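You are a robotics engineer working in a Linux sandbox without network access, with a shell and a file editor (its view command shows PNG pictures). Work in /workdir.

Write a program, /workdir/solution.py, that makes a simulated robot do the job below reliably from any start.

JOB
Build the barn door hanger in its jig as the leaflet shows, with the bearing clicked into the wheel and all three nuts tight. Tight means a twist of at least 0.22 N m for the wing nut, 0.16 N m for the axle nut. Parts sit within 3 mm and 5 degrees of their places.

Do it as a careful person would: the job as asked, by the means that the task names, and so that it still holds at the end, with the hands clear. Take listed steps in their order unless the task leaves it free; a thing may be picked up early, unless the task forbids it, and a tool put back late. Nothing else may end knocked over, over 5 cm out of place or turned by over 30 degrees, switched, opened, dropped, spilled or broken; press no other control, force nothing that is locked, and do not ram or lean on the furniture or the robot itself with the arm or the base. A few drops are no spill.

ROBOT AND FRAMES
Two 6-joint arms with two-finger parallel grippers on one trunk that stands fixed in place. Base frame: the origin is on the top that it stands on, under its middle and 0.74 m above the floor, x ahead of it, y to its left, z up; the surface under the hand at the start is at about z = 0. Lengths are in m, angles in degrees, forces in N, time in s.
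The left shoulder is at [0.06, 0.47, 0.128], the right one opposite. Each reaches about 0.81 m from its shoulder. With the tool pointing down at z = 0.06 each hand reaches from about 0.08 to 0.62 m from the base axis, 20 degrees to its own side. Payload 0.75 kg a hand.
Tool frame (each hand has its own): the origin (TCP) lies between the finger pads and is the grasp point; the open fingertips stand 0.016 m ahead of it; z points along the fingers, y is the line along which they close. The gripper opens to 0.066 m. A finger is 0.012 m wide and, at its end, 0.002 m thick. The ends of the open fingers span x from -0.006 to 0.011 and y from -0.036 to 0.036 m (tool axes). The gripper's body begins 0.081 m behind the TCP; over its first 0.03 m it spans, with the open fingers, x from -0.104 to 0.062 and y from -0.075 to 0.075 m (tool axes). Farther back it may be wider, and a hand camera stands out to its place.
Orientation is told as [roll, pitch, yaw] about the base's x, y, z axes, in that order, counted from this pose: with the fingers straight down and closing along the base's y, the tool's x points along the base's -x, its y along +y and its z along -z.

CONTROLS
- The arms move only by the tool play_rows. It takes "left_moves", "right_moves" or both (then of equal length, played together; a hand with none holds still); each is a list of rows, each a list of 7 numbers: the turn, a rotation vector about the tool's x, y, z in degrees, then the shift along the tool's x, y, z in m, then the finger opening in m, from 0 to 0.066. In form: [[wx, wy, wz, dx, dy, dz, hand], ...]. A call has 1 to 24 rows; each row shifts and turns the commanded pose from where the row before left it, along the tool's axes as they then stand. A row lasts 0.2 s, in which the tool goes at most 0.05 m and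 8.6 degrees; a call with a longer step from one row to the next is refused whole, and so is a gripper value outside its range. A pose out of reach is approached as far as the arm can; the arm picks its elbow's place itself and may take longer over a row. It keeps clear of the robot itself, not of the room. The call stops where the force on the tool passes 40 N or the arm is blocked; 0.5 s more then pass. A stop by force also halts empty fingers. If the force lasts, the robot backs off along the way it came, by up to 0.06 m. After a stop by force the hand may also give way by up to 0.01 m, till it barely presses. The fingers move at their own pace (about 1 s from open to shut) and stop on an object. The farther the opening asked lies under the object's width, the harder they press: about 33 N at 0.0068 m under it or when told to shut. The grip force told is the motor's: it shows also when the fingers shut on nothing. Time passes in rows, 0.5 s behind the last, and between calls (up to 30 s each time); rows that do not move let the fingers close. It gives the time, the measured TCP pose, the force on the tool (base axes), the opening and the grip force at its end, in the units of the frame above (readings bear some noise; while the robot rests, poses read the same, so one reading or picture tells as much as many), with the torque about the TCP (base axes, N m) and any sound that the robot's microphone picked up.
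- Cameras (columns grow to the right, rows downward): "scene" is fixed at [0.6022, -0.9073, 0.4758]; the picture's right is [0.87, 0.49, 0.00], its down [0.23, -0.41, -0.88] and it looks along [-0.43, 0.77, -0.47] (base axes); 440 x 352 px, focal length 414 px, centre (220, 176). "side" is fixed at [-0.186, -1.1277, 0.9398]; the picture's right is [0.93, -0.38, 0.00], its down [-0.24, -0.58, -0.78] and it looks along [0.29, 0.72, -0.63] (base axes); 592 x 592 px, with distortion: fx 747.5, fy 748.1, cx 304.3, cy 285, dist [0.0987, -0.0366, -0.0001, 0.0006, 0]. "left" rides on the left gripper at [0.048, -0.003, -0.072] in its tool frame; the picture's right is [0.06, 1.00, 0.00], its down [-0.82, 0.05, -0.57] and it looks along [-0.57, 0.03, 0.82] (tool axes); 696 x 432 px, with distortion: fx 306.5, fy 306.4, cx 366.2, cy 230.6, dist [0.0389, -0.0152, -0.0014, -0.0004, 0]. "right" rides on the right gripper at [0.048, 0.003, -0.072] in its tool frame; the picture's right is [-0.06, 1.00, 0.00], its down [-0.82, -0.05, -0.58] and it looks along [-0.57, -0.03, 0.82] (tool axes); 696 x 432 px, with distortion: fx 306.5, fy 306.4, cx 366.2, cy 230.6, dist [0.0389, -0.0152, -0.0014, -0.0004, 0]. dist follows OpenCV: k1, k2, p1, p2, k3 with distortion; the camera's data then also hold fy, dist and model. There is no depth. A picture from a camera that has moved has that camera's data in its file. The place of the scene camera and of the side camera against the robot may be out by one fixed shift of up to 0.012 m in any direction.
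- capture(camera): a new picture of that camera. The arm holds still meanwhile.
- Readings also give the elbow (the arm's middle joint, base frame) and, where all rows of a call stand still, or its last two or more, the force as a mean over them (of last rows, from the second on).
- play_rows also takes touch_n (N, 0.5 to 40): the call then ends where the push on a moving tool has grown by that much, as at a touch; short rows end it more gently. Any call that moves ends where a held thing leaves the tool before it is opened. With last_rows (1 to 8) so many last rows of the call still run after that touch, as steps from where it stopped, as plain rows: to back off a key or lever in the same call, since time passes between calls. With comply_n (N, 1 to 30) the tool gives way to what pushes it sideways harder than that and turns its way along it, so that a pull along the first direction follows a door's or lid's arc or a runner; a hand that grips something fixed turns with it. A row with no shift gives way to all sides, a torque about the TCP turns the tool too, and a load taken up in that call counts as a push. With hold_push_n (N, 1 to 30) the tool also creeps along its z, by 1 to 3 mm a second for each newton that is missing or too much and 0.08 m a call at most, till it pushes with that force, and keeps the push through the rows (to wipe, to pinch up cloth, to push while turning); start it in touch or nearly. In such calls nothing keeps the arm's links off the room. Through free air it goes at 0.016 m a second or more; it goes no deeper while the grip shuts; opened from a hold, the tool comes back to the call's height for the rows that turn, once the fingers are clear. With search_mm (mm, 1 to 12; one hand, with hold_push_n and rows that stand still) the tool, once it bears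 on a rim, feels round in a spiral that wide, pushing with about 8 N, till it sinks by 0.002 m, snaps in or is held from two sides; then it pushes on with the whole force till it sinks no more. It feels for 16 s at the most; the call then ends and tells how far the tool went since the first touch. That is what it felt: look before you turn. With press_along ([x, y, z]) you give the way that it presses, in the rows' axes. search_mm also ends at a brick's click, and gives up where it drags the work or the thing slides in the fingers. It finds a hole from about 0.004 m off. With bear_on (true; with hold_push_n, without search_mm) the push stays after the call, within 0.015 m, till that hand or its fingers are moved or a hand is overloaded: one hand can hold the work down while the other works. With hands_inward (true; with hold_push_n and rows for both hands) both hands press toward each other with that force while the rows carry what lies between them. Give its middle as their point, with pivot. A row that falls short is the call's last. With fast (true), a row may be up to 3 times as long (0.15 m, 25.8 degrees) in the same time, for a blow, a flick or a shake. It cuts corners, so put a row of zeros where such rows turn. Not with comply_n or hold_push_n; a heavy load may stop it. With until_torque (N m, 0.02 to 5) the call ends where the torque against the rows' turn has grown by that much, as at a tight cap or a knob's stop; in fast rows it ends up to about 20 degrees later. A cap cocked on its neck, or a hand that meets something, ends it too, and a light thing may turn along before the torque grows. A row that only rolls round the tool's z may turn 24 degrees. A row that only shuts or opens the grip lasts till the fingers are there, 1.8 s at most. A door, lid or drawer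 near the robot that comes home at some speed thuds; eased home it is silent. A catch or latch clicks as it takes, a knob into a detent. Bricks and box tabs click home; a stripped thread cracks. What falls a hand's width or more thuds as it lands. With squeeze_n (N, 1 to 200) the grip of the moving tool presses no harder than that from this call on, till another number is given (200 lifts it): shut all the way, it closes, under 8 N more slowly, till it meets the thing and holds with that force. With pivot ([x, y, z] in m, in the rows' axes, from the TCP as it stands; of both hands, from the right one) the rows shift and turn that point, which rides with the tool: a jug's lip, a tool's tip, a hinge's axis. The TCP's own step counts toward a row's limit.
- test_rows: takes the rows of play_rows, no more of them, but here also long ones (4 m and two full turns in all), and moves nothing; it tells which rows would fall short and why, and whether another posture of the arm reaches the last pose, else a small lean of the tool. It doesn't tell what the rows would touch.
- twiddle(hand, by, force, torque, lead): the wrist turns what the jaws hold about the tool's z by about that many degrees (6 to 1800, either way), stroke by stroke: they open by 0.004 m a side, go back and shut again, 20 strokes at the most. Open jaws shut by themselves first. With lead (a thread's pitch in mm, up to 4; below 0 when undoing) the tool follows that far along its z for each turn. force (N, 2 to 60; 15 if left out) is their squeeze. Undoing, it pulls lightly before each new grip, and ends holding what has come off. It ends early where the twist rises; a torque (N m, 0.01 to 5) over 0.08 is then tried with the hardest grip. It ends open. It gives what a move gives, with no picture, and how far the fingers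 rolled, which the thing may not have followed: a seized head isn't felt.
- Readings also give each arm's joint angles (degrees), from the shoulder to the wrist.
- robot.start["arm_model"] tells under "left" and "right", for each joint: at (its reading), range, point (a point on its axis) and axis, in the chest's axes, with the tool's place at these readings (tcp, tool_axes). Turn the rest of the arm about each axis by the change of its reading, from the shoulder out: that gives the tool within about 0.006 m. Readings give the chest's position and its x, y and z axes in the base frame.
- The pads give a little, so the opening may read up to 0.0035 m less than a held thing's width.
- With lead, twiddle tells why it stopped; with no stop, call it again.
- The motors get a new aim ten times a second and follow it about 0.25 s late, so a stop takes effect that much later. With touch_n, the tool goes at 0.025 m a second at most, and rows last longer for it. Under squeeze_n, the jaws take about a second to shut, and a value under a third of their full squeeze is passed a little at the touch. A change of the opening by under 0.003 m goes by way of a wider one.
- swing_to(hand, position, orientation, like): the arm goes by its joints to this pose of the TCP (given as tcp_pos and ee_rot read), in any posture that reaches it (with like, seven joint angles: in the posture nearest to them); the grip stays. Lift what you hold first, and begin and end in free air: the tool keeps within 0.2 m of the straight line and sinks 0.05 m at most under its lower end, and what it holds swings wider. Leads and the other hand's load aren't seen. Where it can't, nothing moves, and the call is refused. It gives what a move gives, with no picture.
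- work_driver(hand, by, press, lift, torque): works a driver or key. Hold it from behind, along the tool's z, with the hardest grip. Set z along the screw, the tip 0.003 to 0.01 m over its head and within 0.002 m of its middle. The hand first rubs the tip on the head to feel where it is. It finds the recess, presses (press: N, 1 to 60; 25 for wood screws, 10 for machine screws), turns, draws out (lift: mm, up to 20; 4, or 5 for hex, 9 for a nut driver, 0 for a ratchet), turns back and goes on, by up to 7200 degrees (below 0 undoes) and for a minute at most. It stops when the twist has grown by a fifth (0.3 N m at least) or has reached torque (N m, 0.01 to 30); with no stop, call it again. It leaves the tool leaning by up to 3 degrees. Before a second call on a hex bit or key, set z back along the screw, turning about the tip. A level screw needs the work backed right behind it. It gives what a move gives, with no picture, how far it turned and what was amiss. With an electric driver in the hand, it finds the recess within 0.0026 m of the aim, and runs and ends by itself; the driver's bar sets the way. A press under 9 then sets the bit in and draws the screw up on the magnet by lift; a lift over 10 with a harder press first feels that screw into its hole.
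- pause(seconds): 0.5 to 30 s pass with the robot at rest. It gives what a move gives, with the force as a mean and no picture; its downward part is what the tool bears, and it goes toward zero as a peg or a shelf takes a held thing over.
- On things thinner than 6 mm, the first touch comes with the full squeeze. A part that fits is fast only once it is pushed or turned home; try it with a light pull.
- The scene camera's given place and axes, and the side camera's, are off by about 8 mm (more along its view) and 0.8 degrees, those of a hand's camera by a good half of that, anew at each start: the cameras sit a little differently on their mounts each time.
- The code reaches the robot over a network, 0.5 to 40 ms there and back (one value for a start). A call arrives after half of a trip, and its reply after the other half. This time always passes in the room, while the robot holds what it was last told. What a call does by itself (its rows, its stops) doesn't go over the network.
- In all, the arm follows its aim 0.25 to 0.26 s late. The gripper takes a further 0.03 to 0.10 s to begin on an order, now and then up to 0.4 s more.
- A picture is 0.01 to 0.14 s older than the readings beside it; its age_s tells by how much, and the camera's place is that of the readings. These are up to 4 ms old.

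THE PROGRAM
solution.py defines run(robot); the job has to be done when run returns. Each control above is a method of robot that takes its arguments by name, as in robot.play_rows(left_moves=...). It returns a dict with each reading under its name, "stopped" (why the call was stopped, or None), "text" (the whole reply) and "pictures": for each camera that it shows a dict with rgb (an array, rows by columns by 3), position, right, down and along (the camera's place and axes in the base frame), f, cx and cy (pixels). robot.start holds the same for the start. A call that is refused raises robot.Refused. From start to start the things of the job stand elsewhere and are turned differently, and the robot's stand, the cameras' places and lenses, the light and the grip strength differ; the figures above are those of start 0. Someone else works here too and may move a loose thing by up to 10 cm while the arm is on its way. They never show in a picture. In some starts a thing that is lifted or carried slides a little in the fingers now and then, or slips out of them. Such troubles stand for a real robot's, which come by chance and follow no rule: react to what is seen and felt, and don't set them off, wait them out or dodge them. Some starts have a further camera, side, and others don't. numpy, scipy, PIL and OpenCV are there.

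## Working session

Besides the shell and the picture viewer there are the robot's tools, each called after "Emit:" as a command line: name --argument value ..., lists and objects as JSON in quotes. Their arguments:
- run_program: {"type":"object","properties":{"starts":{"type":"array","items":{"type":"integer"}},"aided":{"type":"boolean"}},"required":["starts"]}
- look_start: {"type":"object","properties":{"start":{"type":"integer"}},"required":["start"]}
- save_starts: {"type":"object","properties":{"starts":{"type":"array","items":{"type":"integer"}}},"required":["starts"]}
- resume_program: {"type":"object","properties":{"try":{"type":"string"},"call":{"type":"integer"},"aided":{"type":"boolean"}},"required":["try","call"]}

Start 0 reads:
clock: 0.0
left_tcp_pos: [0.2871, 0.0205, 0.2179]
left_ee_rot: [1.2, 0.6, -0.4]
left_contact_force: [0.2, 0.3, 0.8]
left_wrist_torque: [0.06, 0.05, -0.02]
left_opening: 0.0659
left_finger_force: 0.1
left_joint angles: [63.2, 34.2, 0.0, 41.4, 0.0, 105.8, 62.7]
left_elbow: [0.1579, 0.2763, 0.3428]
right_tcp_pos: [0.2948, -0.2974, 0.3093]
right_ee_rot: [-0.7, 0.9, 0.1]
right_contact_force: [-0.4, -1.0, -0.8]
right_wrist_torque: [0.03, -0.07, 0.04]
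right_opening: 0.0659
right_finger_force: 0.0
right_joint angles: [36.4, -10.2, 0.0, 85.8, 0.0, 105.6, 36.2]
right_elbow: [0.064, -0.4669, 0.4339]
chest position: [0.0001, -0.0001, 0.128]
chest axes: [[1.0, -0.0004, 0.0], [0.0004, 1.0, 0.0], [0.0, 0.0, 1.0]]
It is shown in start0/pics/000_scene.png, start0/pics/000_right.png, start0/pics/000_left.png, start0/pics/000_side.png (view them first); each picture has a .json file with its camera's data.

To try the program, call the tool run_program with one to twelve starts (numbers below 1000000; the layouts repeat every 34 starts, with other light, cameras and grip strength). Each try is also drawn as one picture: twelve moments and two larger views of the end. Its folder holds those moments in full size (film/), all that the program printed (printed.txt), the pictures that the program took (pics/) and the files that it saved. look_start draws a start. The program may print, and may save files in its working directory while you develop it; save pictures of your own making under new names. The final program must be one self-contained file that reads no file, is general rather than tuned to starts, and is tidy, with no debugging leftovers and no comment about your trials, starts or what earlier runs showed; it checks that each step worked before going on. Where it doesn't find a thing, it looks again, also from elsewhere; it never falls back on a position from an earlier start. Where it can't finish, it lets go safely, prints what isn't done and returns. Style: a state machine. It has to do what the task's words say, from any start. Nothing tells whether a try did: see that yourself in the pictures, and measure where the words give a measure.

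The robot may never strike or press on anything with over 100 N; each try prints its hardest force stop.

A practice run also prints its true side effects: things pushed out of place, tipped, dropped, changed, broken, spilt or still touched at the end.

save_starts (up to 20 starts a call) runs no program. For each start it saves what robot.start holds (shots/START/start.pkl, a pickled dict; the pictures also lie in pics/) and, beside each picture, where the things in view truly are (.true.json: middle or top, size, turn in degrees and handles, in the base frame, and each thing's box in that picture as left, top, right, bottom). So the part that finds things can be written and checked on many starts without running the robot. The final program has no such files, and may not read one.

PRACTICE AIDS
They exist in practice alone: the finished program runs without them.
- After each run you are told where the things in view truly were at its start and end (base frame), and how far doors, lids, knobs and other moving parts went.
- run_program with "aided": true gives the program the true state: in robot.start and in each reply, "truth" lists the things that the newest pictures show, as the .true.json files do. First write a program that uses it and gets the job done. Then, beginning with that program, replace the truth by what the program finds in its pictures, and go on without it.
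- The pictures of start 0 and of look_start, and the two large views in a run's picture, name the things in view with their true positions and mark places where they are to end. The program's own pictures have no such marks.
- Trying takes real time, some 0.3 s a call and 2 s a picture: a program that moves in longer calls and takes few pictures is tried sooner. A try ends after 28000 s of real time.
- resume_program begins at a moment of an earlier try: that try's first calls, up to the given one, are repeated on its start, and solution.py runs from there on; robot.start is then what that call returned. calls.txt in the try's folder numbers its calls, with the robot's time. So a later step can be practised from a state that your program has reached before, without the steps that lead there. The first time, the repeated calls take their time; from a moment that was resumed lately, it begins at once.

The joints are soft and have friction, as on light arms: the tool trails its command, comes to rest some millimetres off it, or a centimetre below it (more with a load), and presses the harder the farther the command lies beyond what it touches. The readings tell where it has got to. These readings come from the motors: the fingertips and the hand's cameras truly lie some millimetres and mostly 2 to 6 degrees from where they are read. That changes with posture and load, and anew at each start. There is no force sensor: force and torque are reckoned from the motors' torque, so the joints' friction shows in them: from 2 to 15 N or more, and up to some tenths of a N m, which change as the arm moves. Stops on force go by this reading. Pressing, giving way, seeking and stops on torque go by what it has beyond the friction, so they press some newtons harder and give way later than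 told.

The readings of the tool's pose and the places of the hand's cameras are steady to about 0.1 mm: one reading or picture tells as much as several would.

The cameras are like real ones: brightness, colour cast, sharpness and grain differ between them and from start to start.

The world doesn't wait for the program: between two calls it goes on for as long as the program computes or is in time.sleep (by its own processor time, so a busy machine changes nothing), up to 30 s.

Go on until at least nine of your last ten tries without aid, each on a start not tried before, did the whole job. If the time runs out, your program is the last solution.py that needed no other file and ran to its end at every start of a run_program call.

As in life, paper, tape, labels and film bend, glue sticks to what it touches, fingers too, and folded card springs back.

```bash
cd /workdir && ls -laR . | head -50 && cat start0/pics/*.json; nproc; free -g; python3 -V
```

```text
.:
total 16
drwxr-xr-x  4 agent agent 4096 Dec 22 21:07 .
drwxr-xr-x 22 root  root  4096 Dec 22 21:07 ..
drwxr-xr-x  2 agent agent 4096 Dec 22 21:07 pics
drwxr-xr-x  3 agent agent 4096 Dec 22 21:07 start0

./pics:
total 8
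drwxr-xr-x 2 agent agent 4096 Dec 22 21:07 .
drwxr-xr-x 4 agent agent 4096 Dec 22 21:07 ..

./start0:
total 12
drwxr-xr-x 3 agent agent 4096 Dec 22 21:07 .
drwxr-xr-x 4 agent agent 4096 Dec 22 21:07 ..
drwxr-xr-x 2 agent agent 4096 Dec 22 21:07 pics

./start0/pics:
total 1604
drwxr-xr-x 2 agent agent   4096 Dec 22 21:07 .
drwxr-xr-x 3 agent agent   4096 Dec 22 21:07 ..
-rw-r--r-- 1 agent agent    275 Jan  1  1970 000_left.json
-rw-r--r-- 1 agent agent 422072 Jan  1  1970 000_left.png
-rw-r--r-- 1 agent agent    280 Jan  1  1970 000_right.json
-rw-r--r-- 1 agent agent 415653 Jan  1  1970 000_right.png
-rw-r--r-- 1 agent agent    197 Jan  1  1970 000_scene.json
-rw-r--r-- 1 agent agent 273571 Jan  1  1970 000_scene.png
-rw-r--r-- 1 agent agent    278 Jan  1  1970 000_side.json
-rw-r--r-- 1 agent agent 497473 Jan  1  1970 000_side.png
{"position": [0.241, 0.0161, 0.2902], "right": [-0.053, 0.9984, 0.0191], "down": [0.8226, 0.0328, 0.5677], "along": [0.5662, 0.0458, -0.823], "f": 306.5, "cx": 366.2, "cy": 230.6, "fy": 306.4, "dist": [0.0389, -0.0152, -0.0014, -0.0004, 0], "model": "radial", "age_s": 0.037}{"position": [0.2485, -0.2937, 0.3815], "right": [0.0578, 0.9982, -0.0154], "down": [0.8253, -0.0391, 0.5635], "along": [0.5618, -0.0453, -0.826], "f": 306.5, "cx": 366.2, "cy": 230.6, "fy": 306.4, "dist": [0.0389, -0.0152, -0.0014, -0.0004, 0], "model": "radial", "age_s": 0.017}{"position": [0.6022, -0.9073, 0.4758], "right": [0.8721, 0.4894, 0.0], "down": [0.2281, -0.4064, -0.8848], "along": [-0.433, 0.7716, -0.4661], "f": 414.5, "cx": 220.0, "cy": 176.0, "age_s": 0.113}{"position": [-0.186, -1.1277, 0.9398], "right": [0.9264, -0.3764, 0.0], "down": [-0.2361, -0.5812, -0.7788], "along": [0.2932, 0.7215, -0.6273], "f": 747.5, "cx": 304.3, "cy": 285.0, "fy": 748.1, "dist":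 [0.0987, -0.0366, -0.0001, 0.0006, 0], "model": "radial", "age_s": 0.073}2
               total        used        free      shared  buff/cache   available
Mem:               3           0           3           0           0           3
Swap:              0           0           0
Python 3.13.15
```

View /workdir/start0/pics/000_scene.png

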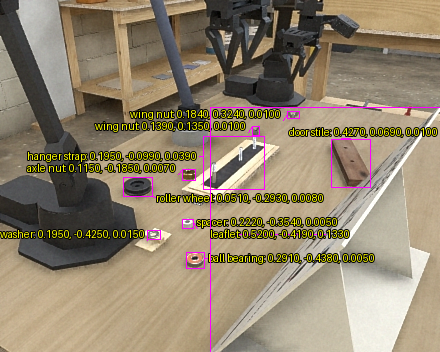

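View /workdir/start0/pics/000_right.png

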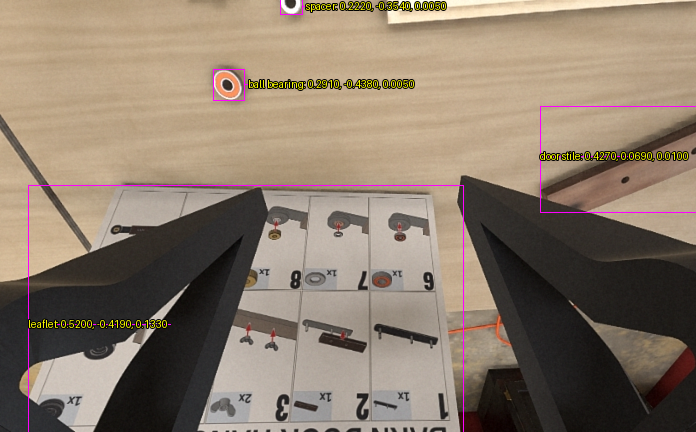

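View /workdir/start0/pics/000_left.png

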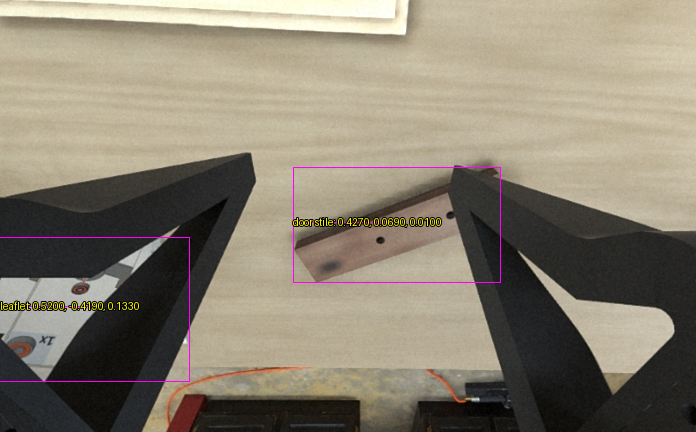

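View /workdir/start0/pics/000_side.png

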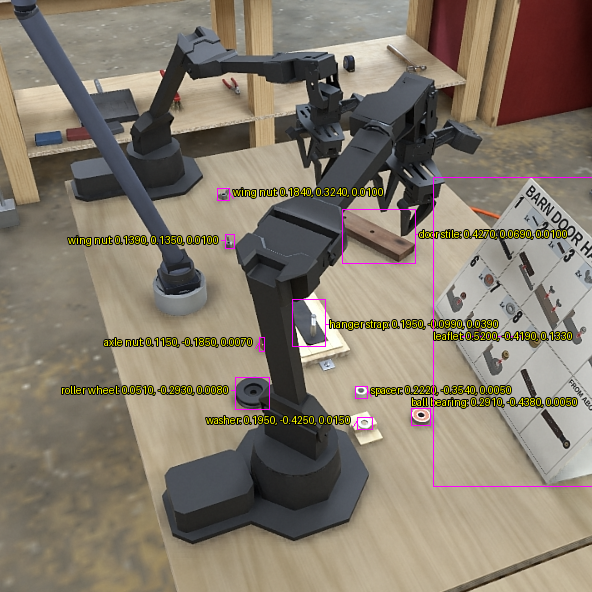

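Emit:
save_starts --starts '[0,1,2,3,4,5,6,7,8,9,10,11,12,13,14,15,16,17,18,19]'

```text
shots/0: start.pkl, pics/000_scene.true.json, pics/000_right.true.json, pics/000_left.true.json, pics/000_side.true.json
shots/1: start.pkl, pics/000_scene.true.json, pics/000_right.true.json, pics/000_left.true.json, pics/000_side.true.json
shots/2: start.pkl, pics/000_scene.true.json, pics/000_right.true.json, pics/000_left.true.json, pics/000_side.true.json
shots/3: start.pkl, pics/000_scene.true.json, pics/000_right.true.json, pics/000_left.true.json, pics/000_side.true.json
shots/4: start.pkl, pics/000_scene.true.json, pics/000_right.true.json, pics/000_left.true.json, pics/000_side.true.json
shots/5: start.pkl, pics/000_scene.true.json, pics/000_right.true.json, pics/000_left.true.json, pics/000_side.true.json
shots/6: start.pkl, pics/000_scene.true.json, pics/000_right.true.json, pics/000_left.true.json, pics/000_side.true.json
shots/7: start.pkl, pics/000_scene.true.json, pics/000_right.true.json, pics/000_left.true.json, pics/000_side.true.json
shots/8: start.pkl, pics/000_scene.true.json, pics/000_right.true.json, pics/000_left.true.json, pics/000_side.true.json
shots/9: start.pkl, pics/000_scene.true.json, pics/000_right.true.json, pics/000_left.true.json, pics/000_side.true.json
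shots/10: start.pkl, pics/000_scene.true.json, pics/000_right.true.json, pics/000_left.true.json, pics/000_side.true.json
shots/11: start.pkl, pics/000_scene.true.json, pics/000_right.true.json, pics/000_left.true.json, pics/000_side.true.json
shots/12: start.pkl, pics/000_scene.true.json, pics/000_right.true.json, pics/000_left.true.json, pics/000_side.true.json
shots/13: start.pkl, pics/000_scene.true.json, pics/000_right.true.json, pics/000_left.true.json, pics/000_side.true.json
shots/14: start.pkl, pics/000_scene.true.json, pics/000_right.true.json, pics/000_left.true.json, pics/000_side.true.json
shots/15: start.pkl, pics/000_scene.true.json, pics/000_right.true.json, pics/000_left.true.json, pics/000_side.true.json
shots/16: start.pkl, pics/000_scene.true.json, pics/000_right.true.json, pics/000_left.true.json, pics/000_side.true.json
shots/17: start.pkl, pics/000_scene.true.json, pics/000_right.true.json, pics/000_left.true.json, pics/000_side.true.json
shots/18: start.pkl, pics/000_scene.true.json, pics/000_right.true.json, pics/000_left.true.json, pics/000_side.true.json
shots/19: start.pkl, pics/000_scene.true.json, pics/000_right.true.json, pics/000_left.true.json, pics/000_side.true.json
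```

Emit:
look_start --start 1

```text
clock: 0.0
left_tcp_pos: [0.2785, 0.0774, 0.2766]
left_ee_rot: [1.1, 0.6, -0.3]
left_contact_force: [0.4, 0.8, 0.7]
left_wrist_torque: [-0.05, 0.0, 0.0]
left_opening: 0.066
left_finger_force: 0.0
left_joint angles: [60.9, 22.2, 0.0, 49.8, 0.0, 109.4, 60.6]
left_elbow: [0.1421, 0.323, 0.3829]
right_tcp_pos: [0.3692, -0.1936, 0.2195]
right_ee_rot: [-0.8, 0.9, 0.3]
right_contact_force: [-0.1, -0.2, -0.3]
right_wrist_torque: [-0.03, 0.03, 0.0]
right_opening: 0.066
right_finger_force: 0.0
right_joint angles: [41.8, 11.7, 0.0, 76.4, 0.0, 93.1, 41.4]
right_elbow: [0.1492, -0.3911, 0.4101]
chest position: [-0.0, -0.0001, 0.1279]
chest axes: [[1.0, -0.0004, 0.0], [0.0004, 1.0, 0.0], [0.0, 0.0, 1.0]]
pictures: runs/002_start1/pics/000_scene.png, runs/002_start1/pics/000_right.png, runs/002_start1/pics/000_left.png, runs/002_start1/pics/000_side.png
```

```bash
cd /workdir && cat shots/0/pics/000_scene.true.json; echo; cat shots/0/pics/000_side.true.json; echo; python3 -c "
import pickle
d=pickle.load(open('shots/0/start.pkl','rb'))
for k,v in d.items():
    if k=='pictures':
        for c,p in v.items(): print(c,{kk:(vv if kk!='rgb' else vv.shape) for kk,vv in p.items()})
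    else: print(k,repr(v))
"; pip list 2>/dev/null; which gcc g++ cc clang
```

```text
{"time_s": 0.0, "things": [{"name": "door stile", "centre": [0.427, 0.069, 0.01], "size": [0.23, 0.054, 0.019], "yaw": 115.0, "tilt": 0, "foot_top_z": [0.0, 0.019], "box": [331, 139, 370, 187]}, {"name": "spacer", "centre": [0.222, -0.354, 0.005], "size": [0.019, 0.018, 0.01], "yaw": -58.0, "tilt": 0, "foot_top_z": [0.0, 0.01], "box": [182, 219, 193, 228]}, {"name": "roller wheel", "centre": [0.051, -0.293, 0.008], "size": [0.06, 0.06, 0.016], "yaw": -180.0, "tilt": 0, "foot_top_z": [0.0, 0.016], "box": [123, 177, 152, 196]}, {"name": "washer", "centre": [0.195, -0.425, 0.015], "size": [0.023, 0.022, 0.003], "yaw": -90.0, "tilt": 0, "foot_top_z": [0.013, 0.016], "box": [147, 230, 160, 239]}, {"name": "wing nut", "centre": [0.184, 0.324, 0.01], "size": [0.039, 0.016, 0.02], "yaw": 31.0, "tilt": 0, "foot_top_z": [0.0, 0.02], "box": [287, 111, 299, 118]}, {"name": "wing nut", "centre": [0.139, 0.135, 0.01], "size": [0.039, 0.016, 0.02], "yaw": -94.0, "tilt": 0, "foot_top_z": [0.0, 0.02], "box": [252, 126, 259, 135]}, {"name": "ball bearing", "centre": [0.291, -0.438, 0.005], "size": [0.03, 0.03, 0.009], "yaw": -31.0, "tilt": 0, "foot_top_z": [0.0, 0.009], "box": [186, 252, 204, 268]}, {"name": "axle nut", "centre": [0.115, -0.185, 0.007], "size": [0.03, 0.029, 0.014], "yaw": -89.0, "tilt": 0, "foot_top_z": [0.0, 0.014], "box": [182, 169, 195, 180]}, {"name": "hanger strap", "centre": [0.195, -0.099, 0.039], "size": [0.258, 0.04, 0.053], "yaw": -90.0, "tilt": 0, "foot_top_z": [0.012, 0.065], "box": [203, 136, 264, 189]}, {"name": "leaflet", "centre": [0.52, -0.419, 0.133], "size": [0.42, 0.193, 0.265], "yaw": -96.0, "tilt": 0, "foot_top_z": [0.0, 0.265], "box": [210, 107, 440, 352]}]}
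{"time_s": 0.0, "things": [{"name": "door stile", "centre": [0.427, 0.069, 0.01], "size": [0.23, 0.054, 0.019], "yaw": 115.0, "tilt": 0, "foot_top_z": [0.0, 0.019], "box": [342, 209, 415, 263]}, {"name": "spacer", "centre": [0.222, -0.354, 0.005], "size": [0.019, 0.018, 0.01], "yaw": -58.0, "tilt": 0, "foot_top_z": [0.0, 0.01], "box": [355, 386, 367, 398]}, {"name": "roller wheel", "centre": [0.051, -0.293, 0.008], "size": [0.06, 0.06, 0.016], "yaw": -180.0, "tilt": 0, "foot_top_z": [0.0, 0.016], "box": [235, 377, 269, 409]}, {"name": "washer", "centre": [0.195, -0.425, 0.015], "size": [0.023, 0.022, 0.003], "yaw": -90.0, "tilt": 0, "foot_top_z": [0.013, 0.016], "box": [357, 417, 372, 429]}, {"name": "wing nut", "centre": [0.184, 0.324, 0.01], "size": [0.039, 0.016, 0.02], "yaw": 31.0, "tilt": 0, "foot_top_z": [0.0, 0.02], "box": [217, 188, 229, 200]}, {"name": "wing nut", "centre": [0.139, 0.135, 0.01], "size": [0.039, 0.016, 0.02], "yaw": -94.0, "tilt": 0, "foot_top_z": [0.0, 0.02], "box": [225, 234, 234, 248]}, {"name": "ball bearing", "centre": [0.291, -0.438, 0.005], "size": [0.03, 0.03, 0.009], "yaw": -31.0, "tilt": 0, "foot_top_z": [0.0, 0.009], "box": [411, 408, 430, 425]}, {"name": "axle nut", "centre": [0.115, -0.185, 0.007], "size": [0.03, 0.029, 0.014], "yaw": -89.0, "tilt": 0, "foot_top_z": [0.0, 0.014], "box": [259, 337, 264, 351]}, {"name": "hanger strap", "centre": [0.195, -0.099, 0.039], "size": [0.258, 0.04, 0.053], "yaw": -90.0, "tilt": 0, "foot_top_z": [0.012, 0.065], "box": [292, 299, 325, 346]}, {"name": "leaflet", "centre": [0.52, -0.419, 0.133], "size": [0.42, 0.193, 0.265], "yaw": -96.0, "tilt": 0, "foot_top_z": [0.0, 0.265], "box": [433, 177, 616, 486]}]}
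stopped None
text 'clock: 0.0\nleft_tcp_pos: [0.2871, 0.0205, 0.2179]\nleft_ee_rot: [1.2, 0.6, -0.4]\nleft_contact_force: [0.2, 0.3, 0.8]\nleft_wrist_torque: [0.06, 0.05, -0.02]\nleft_opening: 0.0659\nleft_finger_force: 0.1\nleft_joint angles: [63.2, 34.2, 0.0, 41.4, 0.0, 105.8, 62.7]\nleft_elbow: [0.1579, 0.2763, 0.3428]\nright_tcp_pos: [0.2948, -0.2974, 0.3093]\nright_ee_rot: [-0.7, 0.9, 0.1]\nright_contact_force: [-0.4, -1.0, -0.8]\nright_wrist_torque: [0.03, -0.07, 0.04]\nright_opening: 0.0659\nright_finger_force: 0.0\nright_joint angles: [36.4, -10.2, 0.0, 85.8, 0.0, 105.6, 36.2]\nright_elbow: [0.064, -0.4669, 0.4339]\nchest position: [0.0001, -0.0001, 0.128]\nchest axes: [[1.0, -0.0004, 0.0], [0.0004, 1.0, 0.0], [0.0, 0.0, 1.0]]'
clock 0.0
left_tcp_pos [0.2871, 0.0205, 0.2179]
left_ee_rot [1.2, 0.6, -0.4]
left_contact_force [0.2, 0.3, 0.8]
left_wrist_torque [0.06, 0.05, -0.02]
left_opening 0.0659
left_finger_force 0.1
left_joint angles [63.2, 34.2, 0.0, 41.4, 0.0, 105.8, 62.7]
left_elbow [0.1579, 0.2763, 0.3428]
right_tcp_pos [0.2948, -0.2974, 0.3093]
right_ee_rot [-0.7, 0.9, 0.1]
right_contact_force [-0.4, -1.0, -0.8]
right_wrist_torque [0.03, -0.07, 0.04]
right_opening 0.0659
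right_finger_force 0.0
right_joint angles [36.4, -10.2, 0.0, 85.8, 0.0, 105.6, 36.2]
right_elbow [0.064, -0.4669, 0.4339]
chest position [0.0001, -0.0001, 0.128]
chest axes [[1.0, -0.0004, 0.0], [0.0004, 1.0, 0.0], [0.0, 0.0, 1.0]]
scene {'position': array([ 0.6022, -0.9073,  0.4758]), 'right': array([0.8721, 0.4894, 0.    ]), 'down': array([ 0.2281, -0.4064, -0.8848]), 'along': array([-0.433 ,  0.7716, -0.4661]), 'f': 414.5, 'cx': 220.0, 'cy': 176.0, 'age_s': 0.113, 'rgb': (352, 440, 3)}
right {'position': array([ 0.2485, -0.2937,  0.3815]), 'right': array([ 0.0578,  0.9982, -0.0154]), 'down': array([ 0.8253, -0.0391,  0.5635]), 'along': array([ 0.5618, -0.0453, -0.826 ]), 'f': 306.5, 'cx': 366.2, 'cy': 230.6, 'fy': 306.4, 'dist': array([ 0.0389, -0.0152, -0.0014, -0.0004,  0.    ]), 'model': 'radial', 'age_s': 0.017, 'rgb': (432, 696, 3)}
left {'position': array([0.241 , 0.0161, 0.2902]), 'right': array([-0.053 ,  0.9984,  0.0191]), 'down': array([0.8226, 0.0328, 0.5677]), 'along': array([ 0.5662,  0.0458, -0.823 ]), 'f': 306.5, 'cx': 366.2, 'cy': 230.6, 'fy': 306.4, 'dist': array([ 0.0389, -0.0152, -0.0014, -0.0004,  0.    ]), 'model': 'radial', 'age_s': 0.037, 'rgb': (432, 696, 3)}
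side {'position': array([-0.186 , -1.1277,  0.9398]), 'right': array([ 0.9264, -0.3764,  0.    ]), 'down': array([-0.2361, -0.5812, -0.7788]), 'along': array([ 0.2932,  0.7215, -0.6273]), 'f': 747.5, 'cx': 304.3, 'cy': 285.0, 'fy': 748.1, 'dist': array([ 0.0987, -0.0366, -0.0001,  0.0006,  0.    ]), 'model': 'radial', 'age_s': 0.073, 'rgb': (592, 592, 3)}
arm_model {'left': {'at': [63.17, 34.17, 0.0, 41.39, 0.05, 105.78, 62.74], 'range': [[-175.0, 175.0], [-104.0, 70.0], [0.0, 0.0], [2.0, 178.0], [-175.0, 175.0], [-105.0, 126.0], [-175.0, 175.0]], 'point': [[0.06, 0.47, -0.048], [0.06, 0.47, 0.0], [0.06, 0.47, 0.0], [0.1583, 0.2757, 0.2148], [0.2457, 0.1028, 0.2647], [0.2894, 0.0164, 0.2896], [0.2882, 0.0186, 0.1849]], 'axis': [[0.0, 0.0, -1.0], [0.8924, 0.4513, 0.0], [0.0, 0.0, 0.0], [0.8924, 0.4513, 0.0], [-0.437, 0.8642, -0.2494], [0.8925, 0.4511, -0.0008], [0.0113, -0.0205, 0.9997]], 'slides': [False, False, False, False, False, False, False], 'tcp': [0.2872, 0.0205, 0.0899], 'tool_axes': [[-0.9999, 0.0069, 0.0106], [0.0072, 0.9998, 0.0204], [-0.0105, 0.0205, -0.9997]]}, 'right': {'at': [36.35, -10.24, 0.0, 85.76, -0.02, 105.65, 36.19], 'range': [[-175.0, 175.0], [-104.0, 70.0], [0.0, 0.0], [2.0, 178.0], [-175.0, 175.0], [-105.0, 126.0], [-175.0, 175.0]], 'point': [[0.06, -0.47, -0.048], [0.06, -0.47, 0.0], [0.06, -0.47, 0.0], [0.0642, -0.4669, 0.3058], [0.2202, -0.3521, 0.3559], [0.2982, -0.2947, 0.3809], [0.2965, -0.296, 0.2761]], 'axis': [[0.0, 0.0, 1.0], [-0.5927, 0.8054, 0.0], [0.0, 0.0, 0.0], [-0.5927, 0.8054, 0.0], [0.7798, 0.5739, 0.2501], [-0.5927, 0.8055, -0.0004], [-0.0161, -0.0124, -0.9998]], 'slides': [False, False, False, False, False, False, False], 'tcp': [0.295, -0.2972, 0.1812], 'tool_axes': [[-0.9999, -0.0018, 0.0153], [-0.002, 0.9999, -0.0123], [-0.0153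, -0.0124, -0.9998]]}}which: no gcc in (/usr/local/sbin:/usr/local/bin:/usr/sbin:/usr/bin:/sbin:/bin)
which: no g++ in (/usr/local/sbin:/usr/local/bin:/usr/sbin:/usr/bin:/sbin:/bin)
which: no cc in (/usr/local/sbin:/usr/local/bin:/usr/sbin:/usr/bin:/sbin:/bin)
which: no clang in (/usr/local/sbin:/usr/local/bin:/usr/sbin:/usr/bin:/sbin:/bin)
```

Emit:
save_starts --starts '[20,21,22,23,24,25,26,27,28,29,30,31,32,33,34,35,36,37,38,39]'

```text
shots/20: start.pkl, pics/000_scene.true.json, pics/000_right.true.json, pics/000_left.true.json, pics/000_side.true.json
shots/21: start.pkl, pics/000_scene.true.json, pics/000_right.true.json, pics/000_left.true.json, pics/000_side.true.json
shots/22: start.pkl, pics/000_scene.true.json, pics/000_right.true.json, pics/000_left.true.json, pics/000_side.true.json
shots/23: start.pkl, pics/000_scene.true.json, pics/000_right.true.json, pics/000_left.true.json, pics/000_side.true.json
shots/24: start.pkl, pics/000_scene.true.json, pics/000_right.true.json, pics/000_left.true.json, pics/000_side.true.json
shots/25: start.pkl, pics/000_scene.true.json, pics/000_right.true.json, pics/000_left.true.json, pics/000_side.true.json
shots/26: start.pkl, pics/000_scene.true.json, pics/000_right.true.json, pics/000_left.true.json, pics/000_side.true.json
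shots/27: start.pkl, pics/000_scene.true.json, pics/000_right.true.json, pics/000_left.true.json, pics/000_side.true.json
shots/28: start.pkl, pics/000_scene.true.json, pics/000_right.true.json, pics/000_left.true.json, pics/000_side.true.json
shots/29: start.pkl, pics/000_scene.true.json, pics/000_right.true.json, pics/000_left.true.json, pics/000_side.true.json
shots/30: start.pkl, pics/000_scene.true.json, pics/000_right.true.json, pics/000_left.true.json, pics/000_side.true.json
shots/31: start.pkl, pics/000_scene.true.json, pics/000_right.true.json, pics/000_left.true.json, pics/000_side.true.json
shots/32: start.pkl, pics/000_scene.true.json, pics/000_right.true.json, pics/000_left.true.json, pics/000_side.true.json
shots/33: start.pkl, pics/000_scene.true.json, pics/000_right.true.json, pics/000_left.true.json, pics/000_side.true.json
shots/34: start.pkl, pics/000_scene.true.json, pics/000_right.true.json, pics/000_left.true.json, pics/000_side.true.json
shots/35: start.pkl, pics/000_scene.true.json, pics/000_right.true.json, pics/000_left.true.json, pics/000_side.true.json
shots/36: start.pkl, pics/000_scene.true.json, pics/000_right.true.json, pics/000_left.true.json, pics/000_side.true.json
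shots/37: start.pkl, pics/000_scene.true.json, pics/000_right.true.json, pics/000_left.true.json, pics/000_side.true.json
shots/38: start.pkl, pics/000_scene.true.json, pics/000_right.true.json, pics/000_left.true.json, pics/000_side.true.json
shots/39: start.pkl, pics/000_scene.true.json, pics/000_right.true.json, pics/000_left.true.json, pics/000_side.true.json
```

```bash
cd /workdir && mkdir -p dev && cat > dev/lay.py <<'E'
import json,glob,pickle,numpy as np
def truth(s):
    T={}
    for f in glob.glob(f'/workdir/shots/{s}/pics/*.true.json'):
        for t in json.load(open(f))['things']:
            T[(t['name'],tuple(t['centre']))]=t
    return sorted(T.values(),key=lambda t:t['name'])
if __name__=='__main__':
    names=set()
    for s in range(40): names|={t['name'] for t in truth(s)}
    for n in sorted(names):
        print('==',n)
        for s in range(40):
            print(s,' | '.join(f"{t['centre']} {t['size']} y{t['yaw']:.0f} t{t['tilt']}" for t in truth(s) if t['name']==n).replace('0.','.').replace(', ',' ')) if s<14 or s==34 else None
        A=np.array([t['centre']+t['size'] for s in range(40) for t in truth(s) if t['name']==n])
        print('min',A.min(0),'max',A.max(0))
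E
python3 dev/lay.py; python3 -c "
import numpy,scipy,cv2,PIL;print(numpy.__version__,scipy.__version__,cv2.__version__,PIL.__version__)
import pkgutil;print([m.name for m in pkgutil.iter_modules() if 'site-packages' in str(m.module_finder)])"
```

```text
== axle nut
0 [.115 -.185 .007] [.03 .029 .014] y-89 t0
1 [.238 -.286 .007] [.03 .029 .014] y-156 t0
2 [.354 -.348 .007] [.03 .029 .014] y92 t0
3 [.316 -.293 .007] [.03 .029 .014] y148 t0
4 [.26 -.115 .007] [.03 .029 .014] y-144 t0
5 [.345 -.34 .007] [.03 .029 .014] y-80 t0
6 [.298 -.195 .007] [.03 .029 .014] y109 t0
7 [.305 -.346 .007] [.03 .029 .014] y155 t0
8 [.317 -.4 .007] [.03 .029 .014] y119 t0
9 [.279 -.021 .007] [.03 .029 .014] y128 t0
10 [.224 -.28 .007] [.03 .029 .014] y27 t0
11 [.142 -.297 .007] [.03 .029 .014] y35 t0
12 [.451 -.152 .007] [.03 .029 .014] y17 t0
13 [.141 .166 .007] [.03 .029 .014] y29 t0
34 [.115 -.185 .007] [.03 .029 .014] y-89 t0
min [-0.233 -0.544  0.007  0.03   0.029  0.014] max [0.525 0.168 0.007 0.03  0.029 0.014]
== ball bearing
0 [.291 -.438 .005] [.03 .03 .009] y-31 t0
1 [.526 -.044 .005] [.03 .03 .009] y-179 t0
2 [.384 -.436 .005] [.03 .03 .009] y-43 t0
3 [.332 -.084 .005] [.03 .03 .009] y-100 t0
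4 [.28 -.048 .005] [.03 .03 .009] y-102 t0
5 [.118 -.153 .005] [.03 .03 .009] y57 t0
6 [.311 -.08 .005] [.03 .03 .009] y84 t0
7 [.456 -.32 .005] [.03 .03 .009] y-133 t0
8 [.198 -.329 .005] [.03 .03 .009] y95 t0
9 [.318 -.452 .005] [.03 .03 .009] y35 t0
10 [.325 -.165 .005] [.03 .03 .009] y-82 t0
11 [.38 -.169 .005] [.03 .03 .009] y-166 t0
12 [.333 -.357 .005] [.03 .03 .009] y88 t0
13 [.079 .118 .005] [.03 .03 .009] y166 t0
34 [.291 -.438 .005] [.03 .03 .009] y-31 t0
min [-0.006 -0.544  0.005  0.03   0.03   0.009] max [0.526 0.297 0.005 0.03  0.03  0.009]
== door stile
0 [.427 .069 .01] [.23 .054 .019] y115 t0
1 [.488 .126 .01] [.23 .054 .019] y177 t0
2 [.482 .044 .01] [.23 .054 .019] y-85 t0
3 [.399 .092 .01] [.23 .054 .019] y-144 t0
4 [.319 .175 .01] [.23 .054 .019] y166 t0
5 [.455 .283 .01] [.23 .054 .019] y-82 t0
6 [.357 .044 .01] [.23 .054 .019] y-148 t0
7 [.109 .133 .01] [.23 .054 .019] y-80 t0
8 [.421 .004 .01] [.23 .054 .019] y-46 t0
9 [.433 .059 .01] [.23 .054 .019] y-57 t0
10 [.331 .2 .01] [.23 .054 .019] y13 t0
11 [.46 -.009 .01] [.23 .054 .019] y-175 t0
12 [.371 .028 .01] [.23 .054 .019] y159 t0
13 [.069 -.224 .01] [.23 .054 .019] y87 t0
34 [.427 .069 .01] [.23 .054 .019] y115 t0
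min [ 0.069 -0.239  0.01   0.23   0.054  0.019] max [0.488 0.283 0.01  0.23  0.054 0.019]
== hanger strap
0 [.195 -.099 .039] [.258 .04 .053] y-90 t0
1 [.245 -.049 .039] [.258 .04 .053] y-90 t0
2 [.245 -.099 .039] [.258 .04 .053] y-90 t0
3 [.195 -.099 .039] [.258 .04 .053] y-90 t0
4 [.195 -.099 .039] [.258 .04 .053] y-90 t0
5 [.245 -.049 .039] [.258 .04 .053] y-90 t0
6 [.195 -.099 .039] [.258 .04 .053] y-90 t0
7 [.137 -.215 .039] [.258 .04 .053] y-45 t0
8 [.245 -.099 .039] [.258 .04 .053] y-90 t0
9 [.195 -.099 .039] [.258 .04 .053] y-90 t0
10 [.145 -.049 .039] [.258 .04 .053] y-90 t0
11 [.245 -.049 .039] [.258 .04 .053] y-90 t0
12 [.195 -.099 .039] [.258 .04 .053] y-90 t0
13 
34 [.195 -.099 .039] [.258 .04 .053] y-90 t0
min [ 0.137 -0.215  0.039  0.258  0.04   0.053] max [0.245 0.003 0.039 0.258 0.04  0.053]
== leaflet
0 [.52 -.419 .133] [.42 .193 .265] y-96 t0
1 [.595 -.416 .133] [.42 .193 .265] y-99 t0
2 [.588 -.463 .133] [.42 .193 .265] y-100 t0
3 [.535 -.433 .133] [.42 .193 .265] y-96 t0
4 [.515 -.431 .133] [.42 .193 .265] y-91 t0
5 [.502 -.402 .133] [.42 .193 .265] y-92 t0
6 [.519 -.432 .133] [.42 .193 .265] y-95 t0
7 [.574 -.182 .133] [.42 .193 .265] y-54 t0
8 [.555 -.402 .133] [.42 .193 .265] y-104 t0
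9 [.52 -.426 .133] [.42 .193 .265] y-97 t0
10 [.495 -.403 .133] [.42 .193 .265] y-100 t0
11 [.582 -.401 .133] [.42 .193 .265] y-101 t0
12 [.54 -.463 .133] [.42 .193 .265] y-98 t0
13 
34 [.52 -.419 .133] [.42 .193 .265] y-96 t0
min [ 0.486 -0.465  0.133  0.42   0.193  0.265] max [ 0.639 -0.176  0.133  0.42   0.193  0.265]
== roller wheel
0 [.051 -.293 .008] [.06 .06 .016] y-180 t0
1 [.164 -.28 .008] [.06 .06 .016] y81 t0
2 [.345 -.131 .008] [.06 .06 .016] y27 t0
3 [.323 -.154 .008] [.06 .06 .016] y74 t0
4 [.31 -.328 .008] [.06 .06 .016] y61 t0
5 [.33 -.079 .008] [.06 .06 .016] y-41 t0
6 [.015 -.181 .008] [.06 .06 .016] y63 t0
7 [.389 -.26 .008] [.06 .06 .016] y-119 t0
8 [.343 -.173 .008] [.06 .06 .016] y-49 t0
9 [.029 -.279 .008] [.06 .06 .016] y-172 t0
10 [.245 -.145 .008] [.06 .06 .016] y-110 t0
11 [.359 -.252 .008] [.06 .06 .016] y36 t0
12 [.299 -.196 .008] [.06 .06 .016] y146 t0
13 [.31 -.34 .008] [.06 .06 .016] y89 t0
34 [.051 -.293 .008] [.06 .06 .016] y-180 t0
min [ 0.015 -0.455  0.008  0.06   0.06   0.016] max [0.438 0.2   0.008 0.06  0.06  0.016]
== spacer
0 [.222 -.354 .005] [.019 .018 .01] y-58 t0
1 [.378 -.049 .005] [.019 .018 .01] y-143 t0
2 [.481 -.106 .005] [.019 .018 .01] y26 t0
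3 [.309 -.386 .005] [.019 .018 .01] y90 t0
4 [.322 -.251 .005] [.019 .018 .01] y-55 t0
5 [.109 -.364 .005] [.019 .018 .01] y-61 t0
6 [.345 -.224 .005] [.019 .018 .01] y-21 t0
7 [.221 -.409 .005] [.019 .018 .01] y-62 t0
8 [.104 -.362 .005] [.019 .018 .01] y-157 t0
9 
10 [.213 -.065 .005] [.019 .018 .01] y-137 t0
11 [.472 -.111 .005] [.019 .018 .01] y7 t0
12 [.072 -.237 .005] [.019 .018 .01] y-42 t0
13 [.061 .241 .005] [.019 .018 .01] y-30 t0
34 [.222 -.354 .005] [.019 .018 .01] y-58 t0
min [-0.092 -0.496  0.005  0.019  0.018  0.01 ] max [0.481 0.363 0.005 0.019 0.018 0.01 ]
== washer
0 [.195 -.425 .015] [.023 .022 .003] y-90 t0
1 [.245 -.375 .015] [.023 .022 .003] y-90 t0
2 [.245 -.425 .015] [.023 .022 .003] y-90 t0
3 [.195 -.425 .015] [.023 .022 .003] y-90 t0
4 [.2 -.427 .015] [.023 .022 .003] y-88 t0
5 [.245 -.375 .015] [.023 .022 .003] y-90 t0
6 [.195 -.425 .015] [.023 .022 .003] y-90 t0
7 [.369 -.446 .015] [.023 .022 .003] y-47 t0
8 [.245 -.425 .015] [.023 .022 .003] y-90 t0
9 [.195 -.425 .015] [.023 .022 .003] y-90 t0
10 [.145 -.375 .015] [.023 .022 .003] y-90 t0
11 [.246 -.375 .015] [.023 .022 .003] y-95 t0
12 [.195 -.425 .015] [.023 .022 .003] y-90 t0
13 [-.014 .163 .015] [.023 .022 .003] y135 t0
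34 [.195 -.425 .015] [.023 .022 .003] y-90 t0
min [-0.085 -0.446  0.015  0.023  0.022  0.003] max [0.37  0.233 0.015 0.023 0.022 0.003]
== wing nut
0 [.184 .324 .01] [.039 .016 .02] y31 t0 | [.139 .135 .01] [.039 .016 .02] y-94 t0
1 [.13 .055 .01] [.039 .016 .02] y-2 t0 | [.248 .274 .01] [.039 .016 .02] y-151 t0
2 [.328 -.045 .01] [.039 .016 .02] y163 t0 | [.12 .129 .01] [.039 .016 .02] y-47 t0
3 [.225 .259 .01] [.039 .016 .02] y-89 t0 | [.094 .126 .01] [.039 .016 .02] y-129 t0
4 [.309 .016 .01] [.039 .016 .02] y-43 t0 | [.262 .372 .01] [.039 .016 .02] y-161 t0
5 [.353 .171 .01] [.039 .016 .02] y-81 t0 | [.307 .15 .01] [.039 .016 .02] y70 t0
6 [.266 .168 .01] [.039 .016 .02] y136 t0 | [.062 .106 .01] [.039 .016 .02] y176 t0
7 [.245 -.195 .01] [.039 .016 .02] y-56 t0 | [-.021 -.205 .01] [.039 .016 .02] y128 t0
8 [.353 .255 .01] [.039 .016 .02] y-164 t0 | [.191 .304 .01] [.039 .016 .02] y58 t0
9 [.162 .213 .01] [.039 .016 .02] y175 t0 | [.266 .3 .01] [.039 .016 .02] y-170 t0
10 [.273 -.01 .01] [.039 .016 .02] y-1 t0 | [.109 .209 .01] [.039 .016 .02] y-163 t0
11 [.09 .041 .01] [.039 .016 .02] y-22 t0 | [.188 .187 .01] [.039 .016 .02] y109 t0
12 [.305 .173 .01] [.039 .016 .02] y-107 t0 | [.276 .277 .01] [.039 .016 .02] y-92 t0
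13 [.5 -.187 .01] [.039 .016 .02] y-109 t0 | [.421 .001 .01] [.039 .016 .02] y-44 t0
34 [.184 .324 .01] [.039 .016 .02] y31 t0 | [.139 .135 .01] [.039 .016 .02] y-94 t0
min [-0.073 -0.309  0.01   0.039  0.016  0.02 ] max [0.5   0.372 0.01  0.039 0.016 0.02 ]
2.3.5 1.16.1 4.12.0 12.3.0
['OpenGL', 'PIL', 'absl', 'etils', 'fsspec', 'glfw', 'importlib_resources', 'mujoco', 'numpy', 'scipy', 'typing_extensions', 'zipp']
```

```bash
cd /workdir && cat > dev/mont.py <<'E'
import pickle,numpy as np,cv2,sys
cam=sys.argv[1]; ss=[int(a) for a in sys.argv[3:]]; nc=int(sys.argv[2])
ims=[]
for s in ss:
    d=pickle.load(open(f'/workdir/shots/{s}/start.pkl','rb'))
    im=d['pictures'][cam]['rgb'][:,:,::-1].copy()
    cv2.putText(im,str(s),(5,20),0,0.7,(0,255,255),2)
    ims.append(im)
H=max(i.shape[0] for i in ims);W=max(i.shape[1] for i in ims)
nr=(len(ims)+nc-1)//nc
M=np.zeros((nr*H,nc*W,3),np.uint8)
for k,i in enumerate(ims): M[k//nc*H:k//nc*H+i.shape[0],k%nc*W:k%nc*W+i.shape[1]]=i
cv2.imwrite('/workdir/dev/m.png',M)
E
python3 dev/mont.py scene 4 0 1 2 3 4 5 6 7 8 9 10 11
python3 -c "
import pickle
for s in range(40):
    d=pickle.load(open(f'shots/{s}/start.pkl','rb'))
    P=d['pictures']
    print(s,[(c,p['rgb'].shape[:2],p['f']) for c,p in P.items() if c!='left'],P['scene']['position'],d['left_tcp_pos'],d['right_tcp_pos']) if s<10 else None
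"
```

```text
0 [('scene', (352, 440), 414.5), ('right', (432, 696), 306.5), ('side', (592, 592), 747.5)] [ 0.6022 -0.9073  0.4758] [0.2871, 0.0205, 0.2179] [0.2948, -0.2974, 0.3093]
1 [('scene', (352, 440), 372.4), ('right', (432, 696), 306.5), ('side', (592, 592), 702.7)] [-0.0654 -0.2833  1.046 ] [0.2785, 0.0774, 0.2766] [0.3692, -0.1936, 0.2195]
2 [('scene', (352, 440), 483.6), ('right', (432, 696), 306.5), ('side', (592, 592), 781.6)] [-0.1873  0.2246  1.4431] [0.3953, 0.4714, 0.2485] [0.3187, -0.2701, 0.2534]
3 [('scene', (352, 440), 387.6), ('right', (432, 696), 306.5), ('side', (592, 592), 806.9)] [ 0.8887 -0.3652  0.7987] [0.3277, 0.1316, 0.219] [0.3152, -0.1595, 0.2691]
4 [('scene', (352, 440), 441.3), ('right', (432, 696), 306.5), ('side', (592, 592), 647.6)] [ 0.0231 -0.033   1.1465] [0.343, 0.0813, 0.2183] [0.3619, -0.2074, 0.2199]
5 [('scene', (352, 440), 468.7), ('right', (432, 696), 306.5), ('side', (592, 592), 524.0)] [-0.1041  0.1817  1.1302] [0.3174, 0.1555, 0.2196] [0.2786, -0.0693, 0.2566]
6 [('scene', (352, 440), 425.9), ('right', (432, 696), 306.5), ('side', (592, 592), 806.9)] [-0.3951  0.4476  0.6284] [0.3409, 0.0925, 0.2437] [0.3171, -0.156, 0.2747]
7 [('scene', (352, 440), 416.2), ('right', (432, 696), 306.5), ('side', (592, 592), 628.4)] [ 0.354  -0.0348  1.1709] [0.3945, 0.4711, 0.2024] [0.3054, -0.3246, 0.3158]
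8 [('scene', (352, 440), 483.6), ('right', (432, 696), 306.5), ('side', (592, 592), 806.9)] [-0.22   -0.153   1.3591] [0.3403, 0.0923, 0.2185] [0.3358, -0.2484, 0.2211]
9 [('scene', (352, 440), 339.9), ('right', (432, 696), 306.5), ('side', (592, 592), 765.9)] [-0.0174 -0.1913  1.1215] [0.2876, -0.0042, 0.218] [0.3355, -0.4422, 0.329]
```

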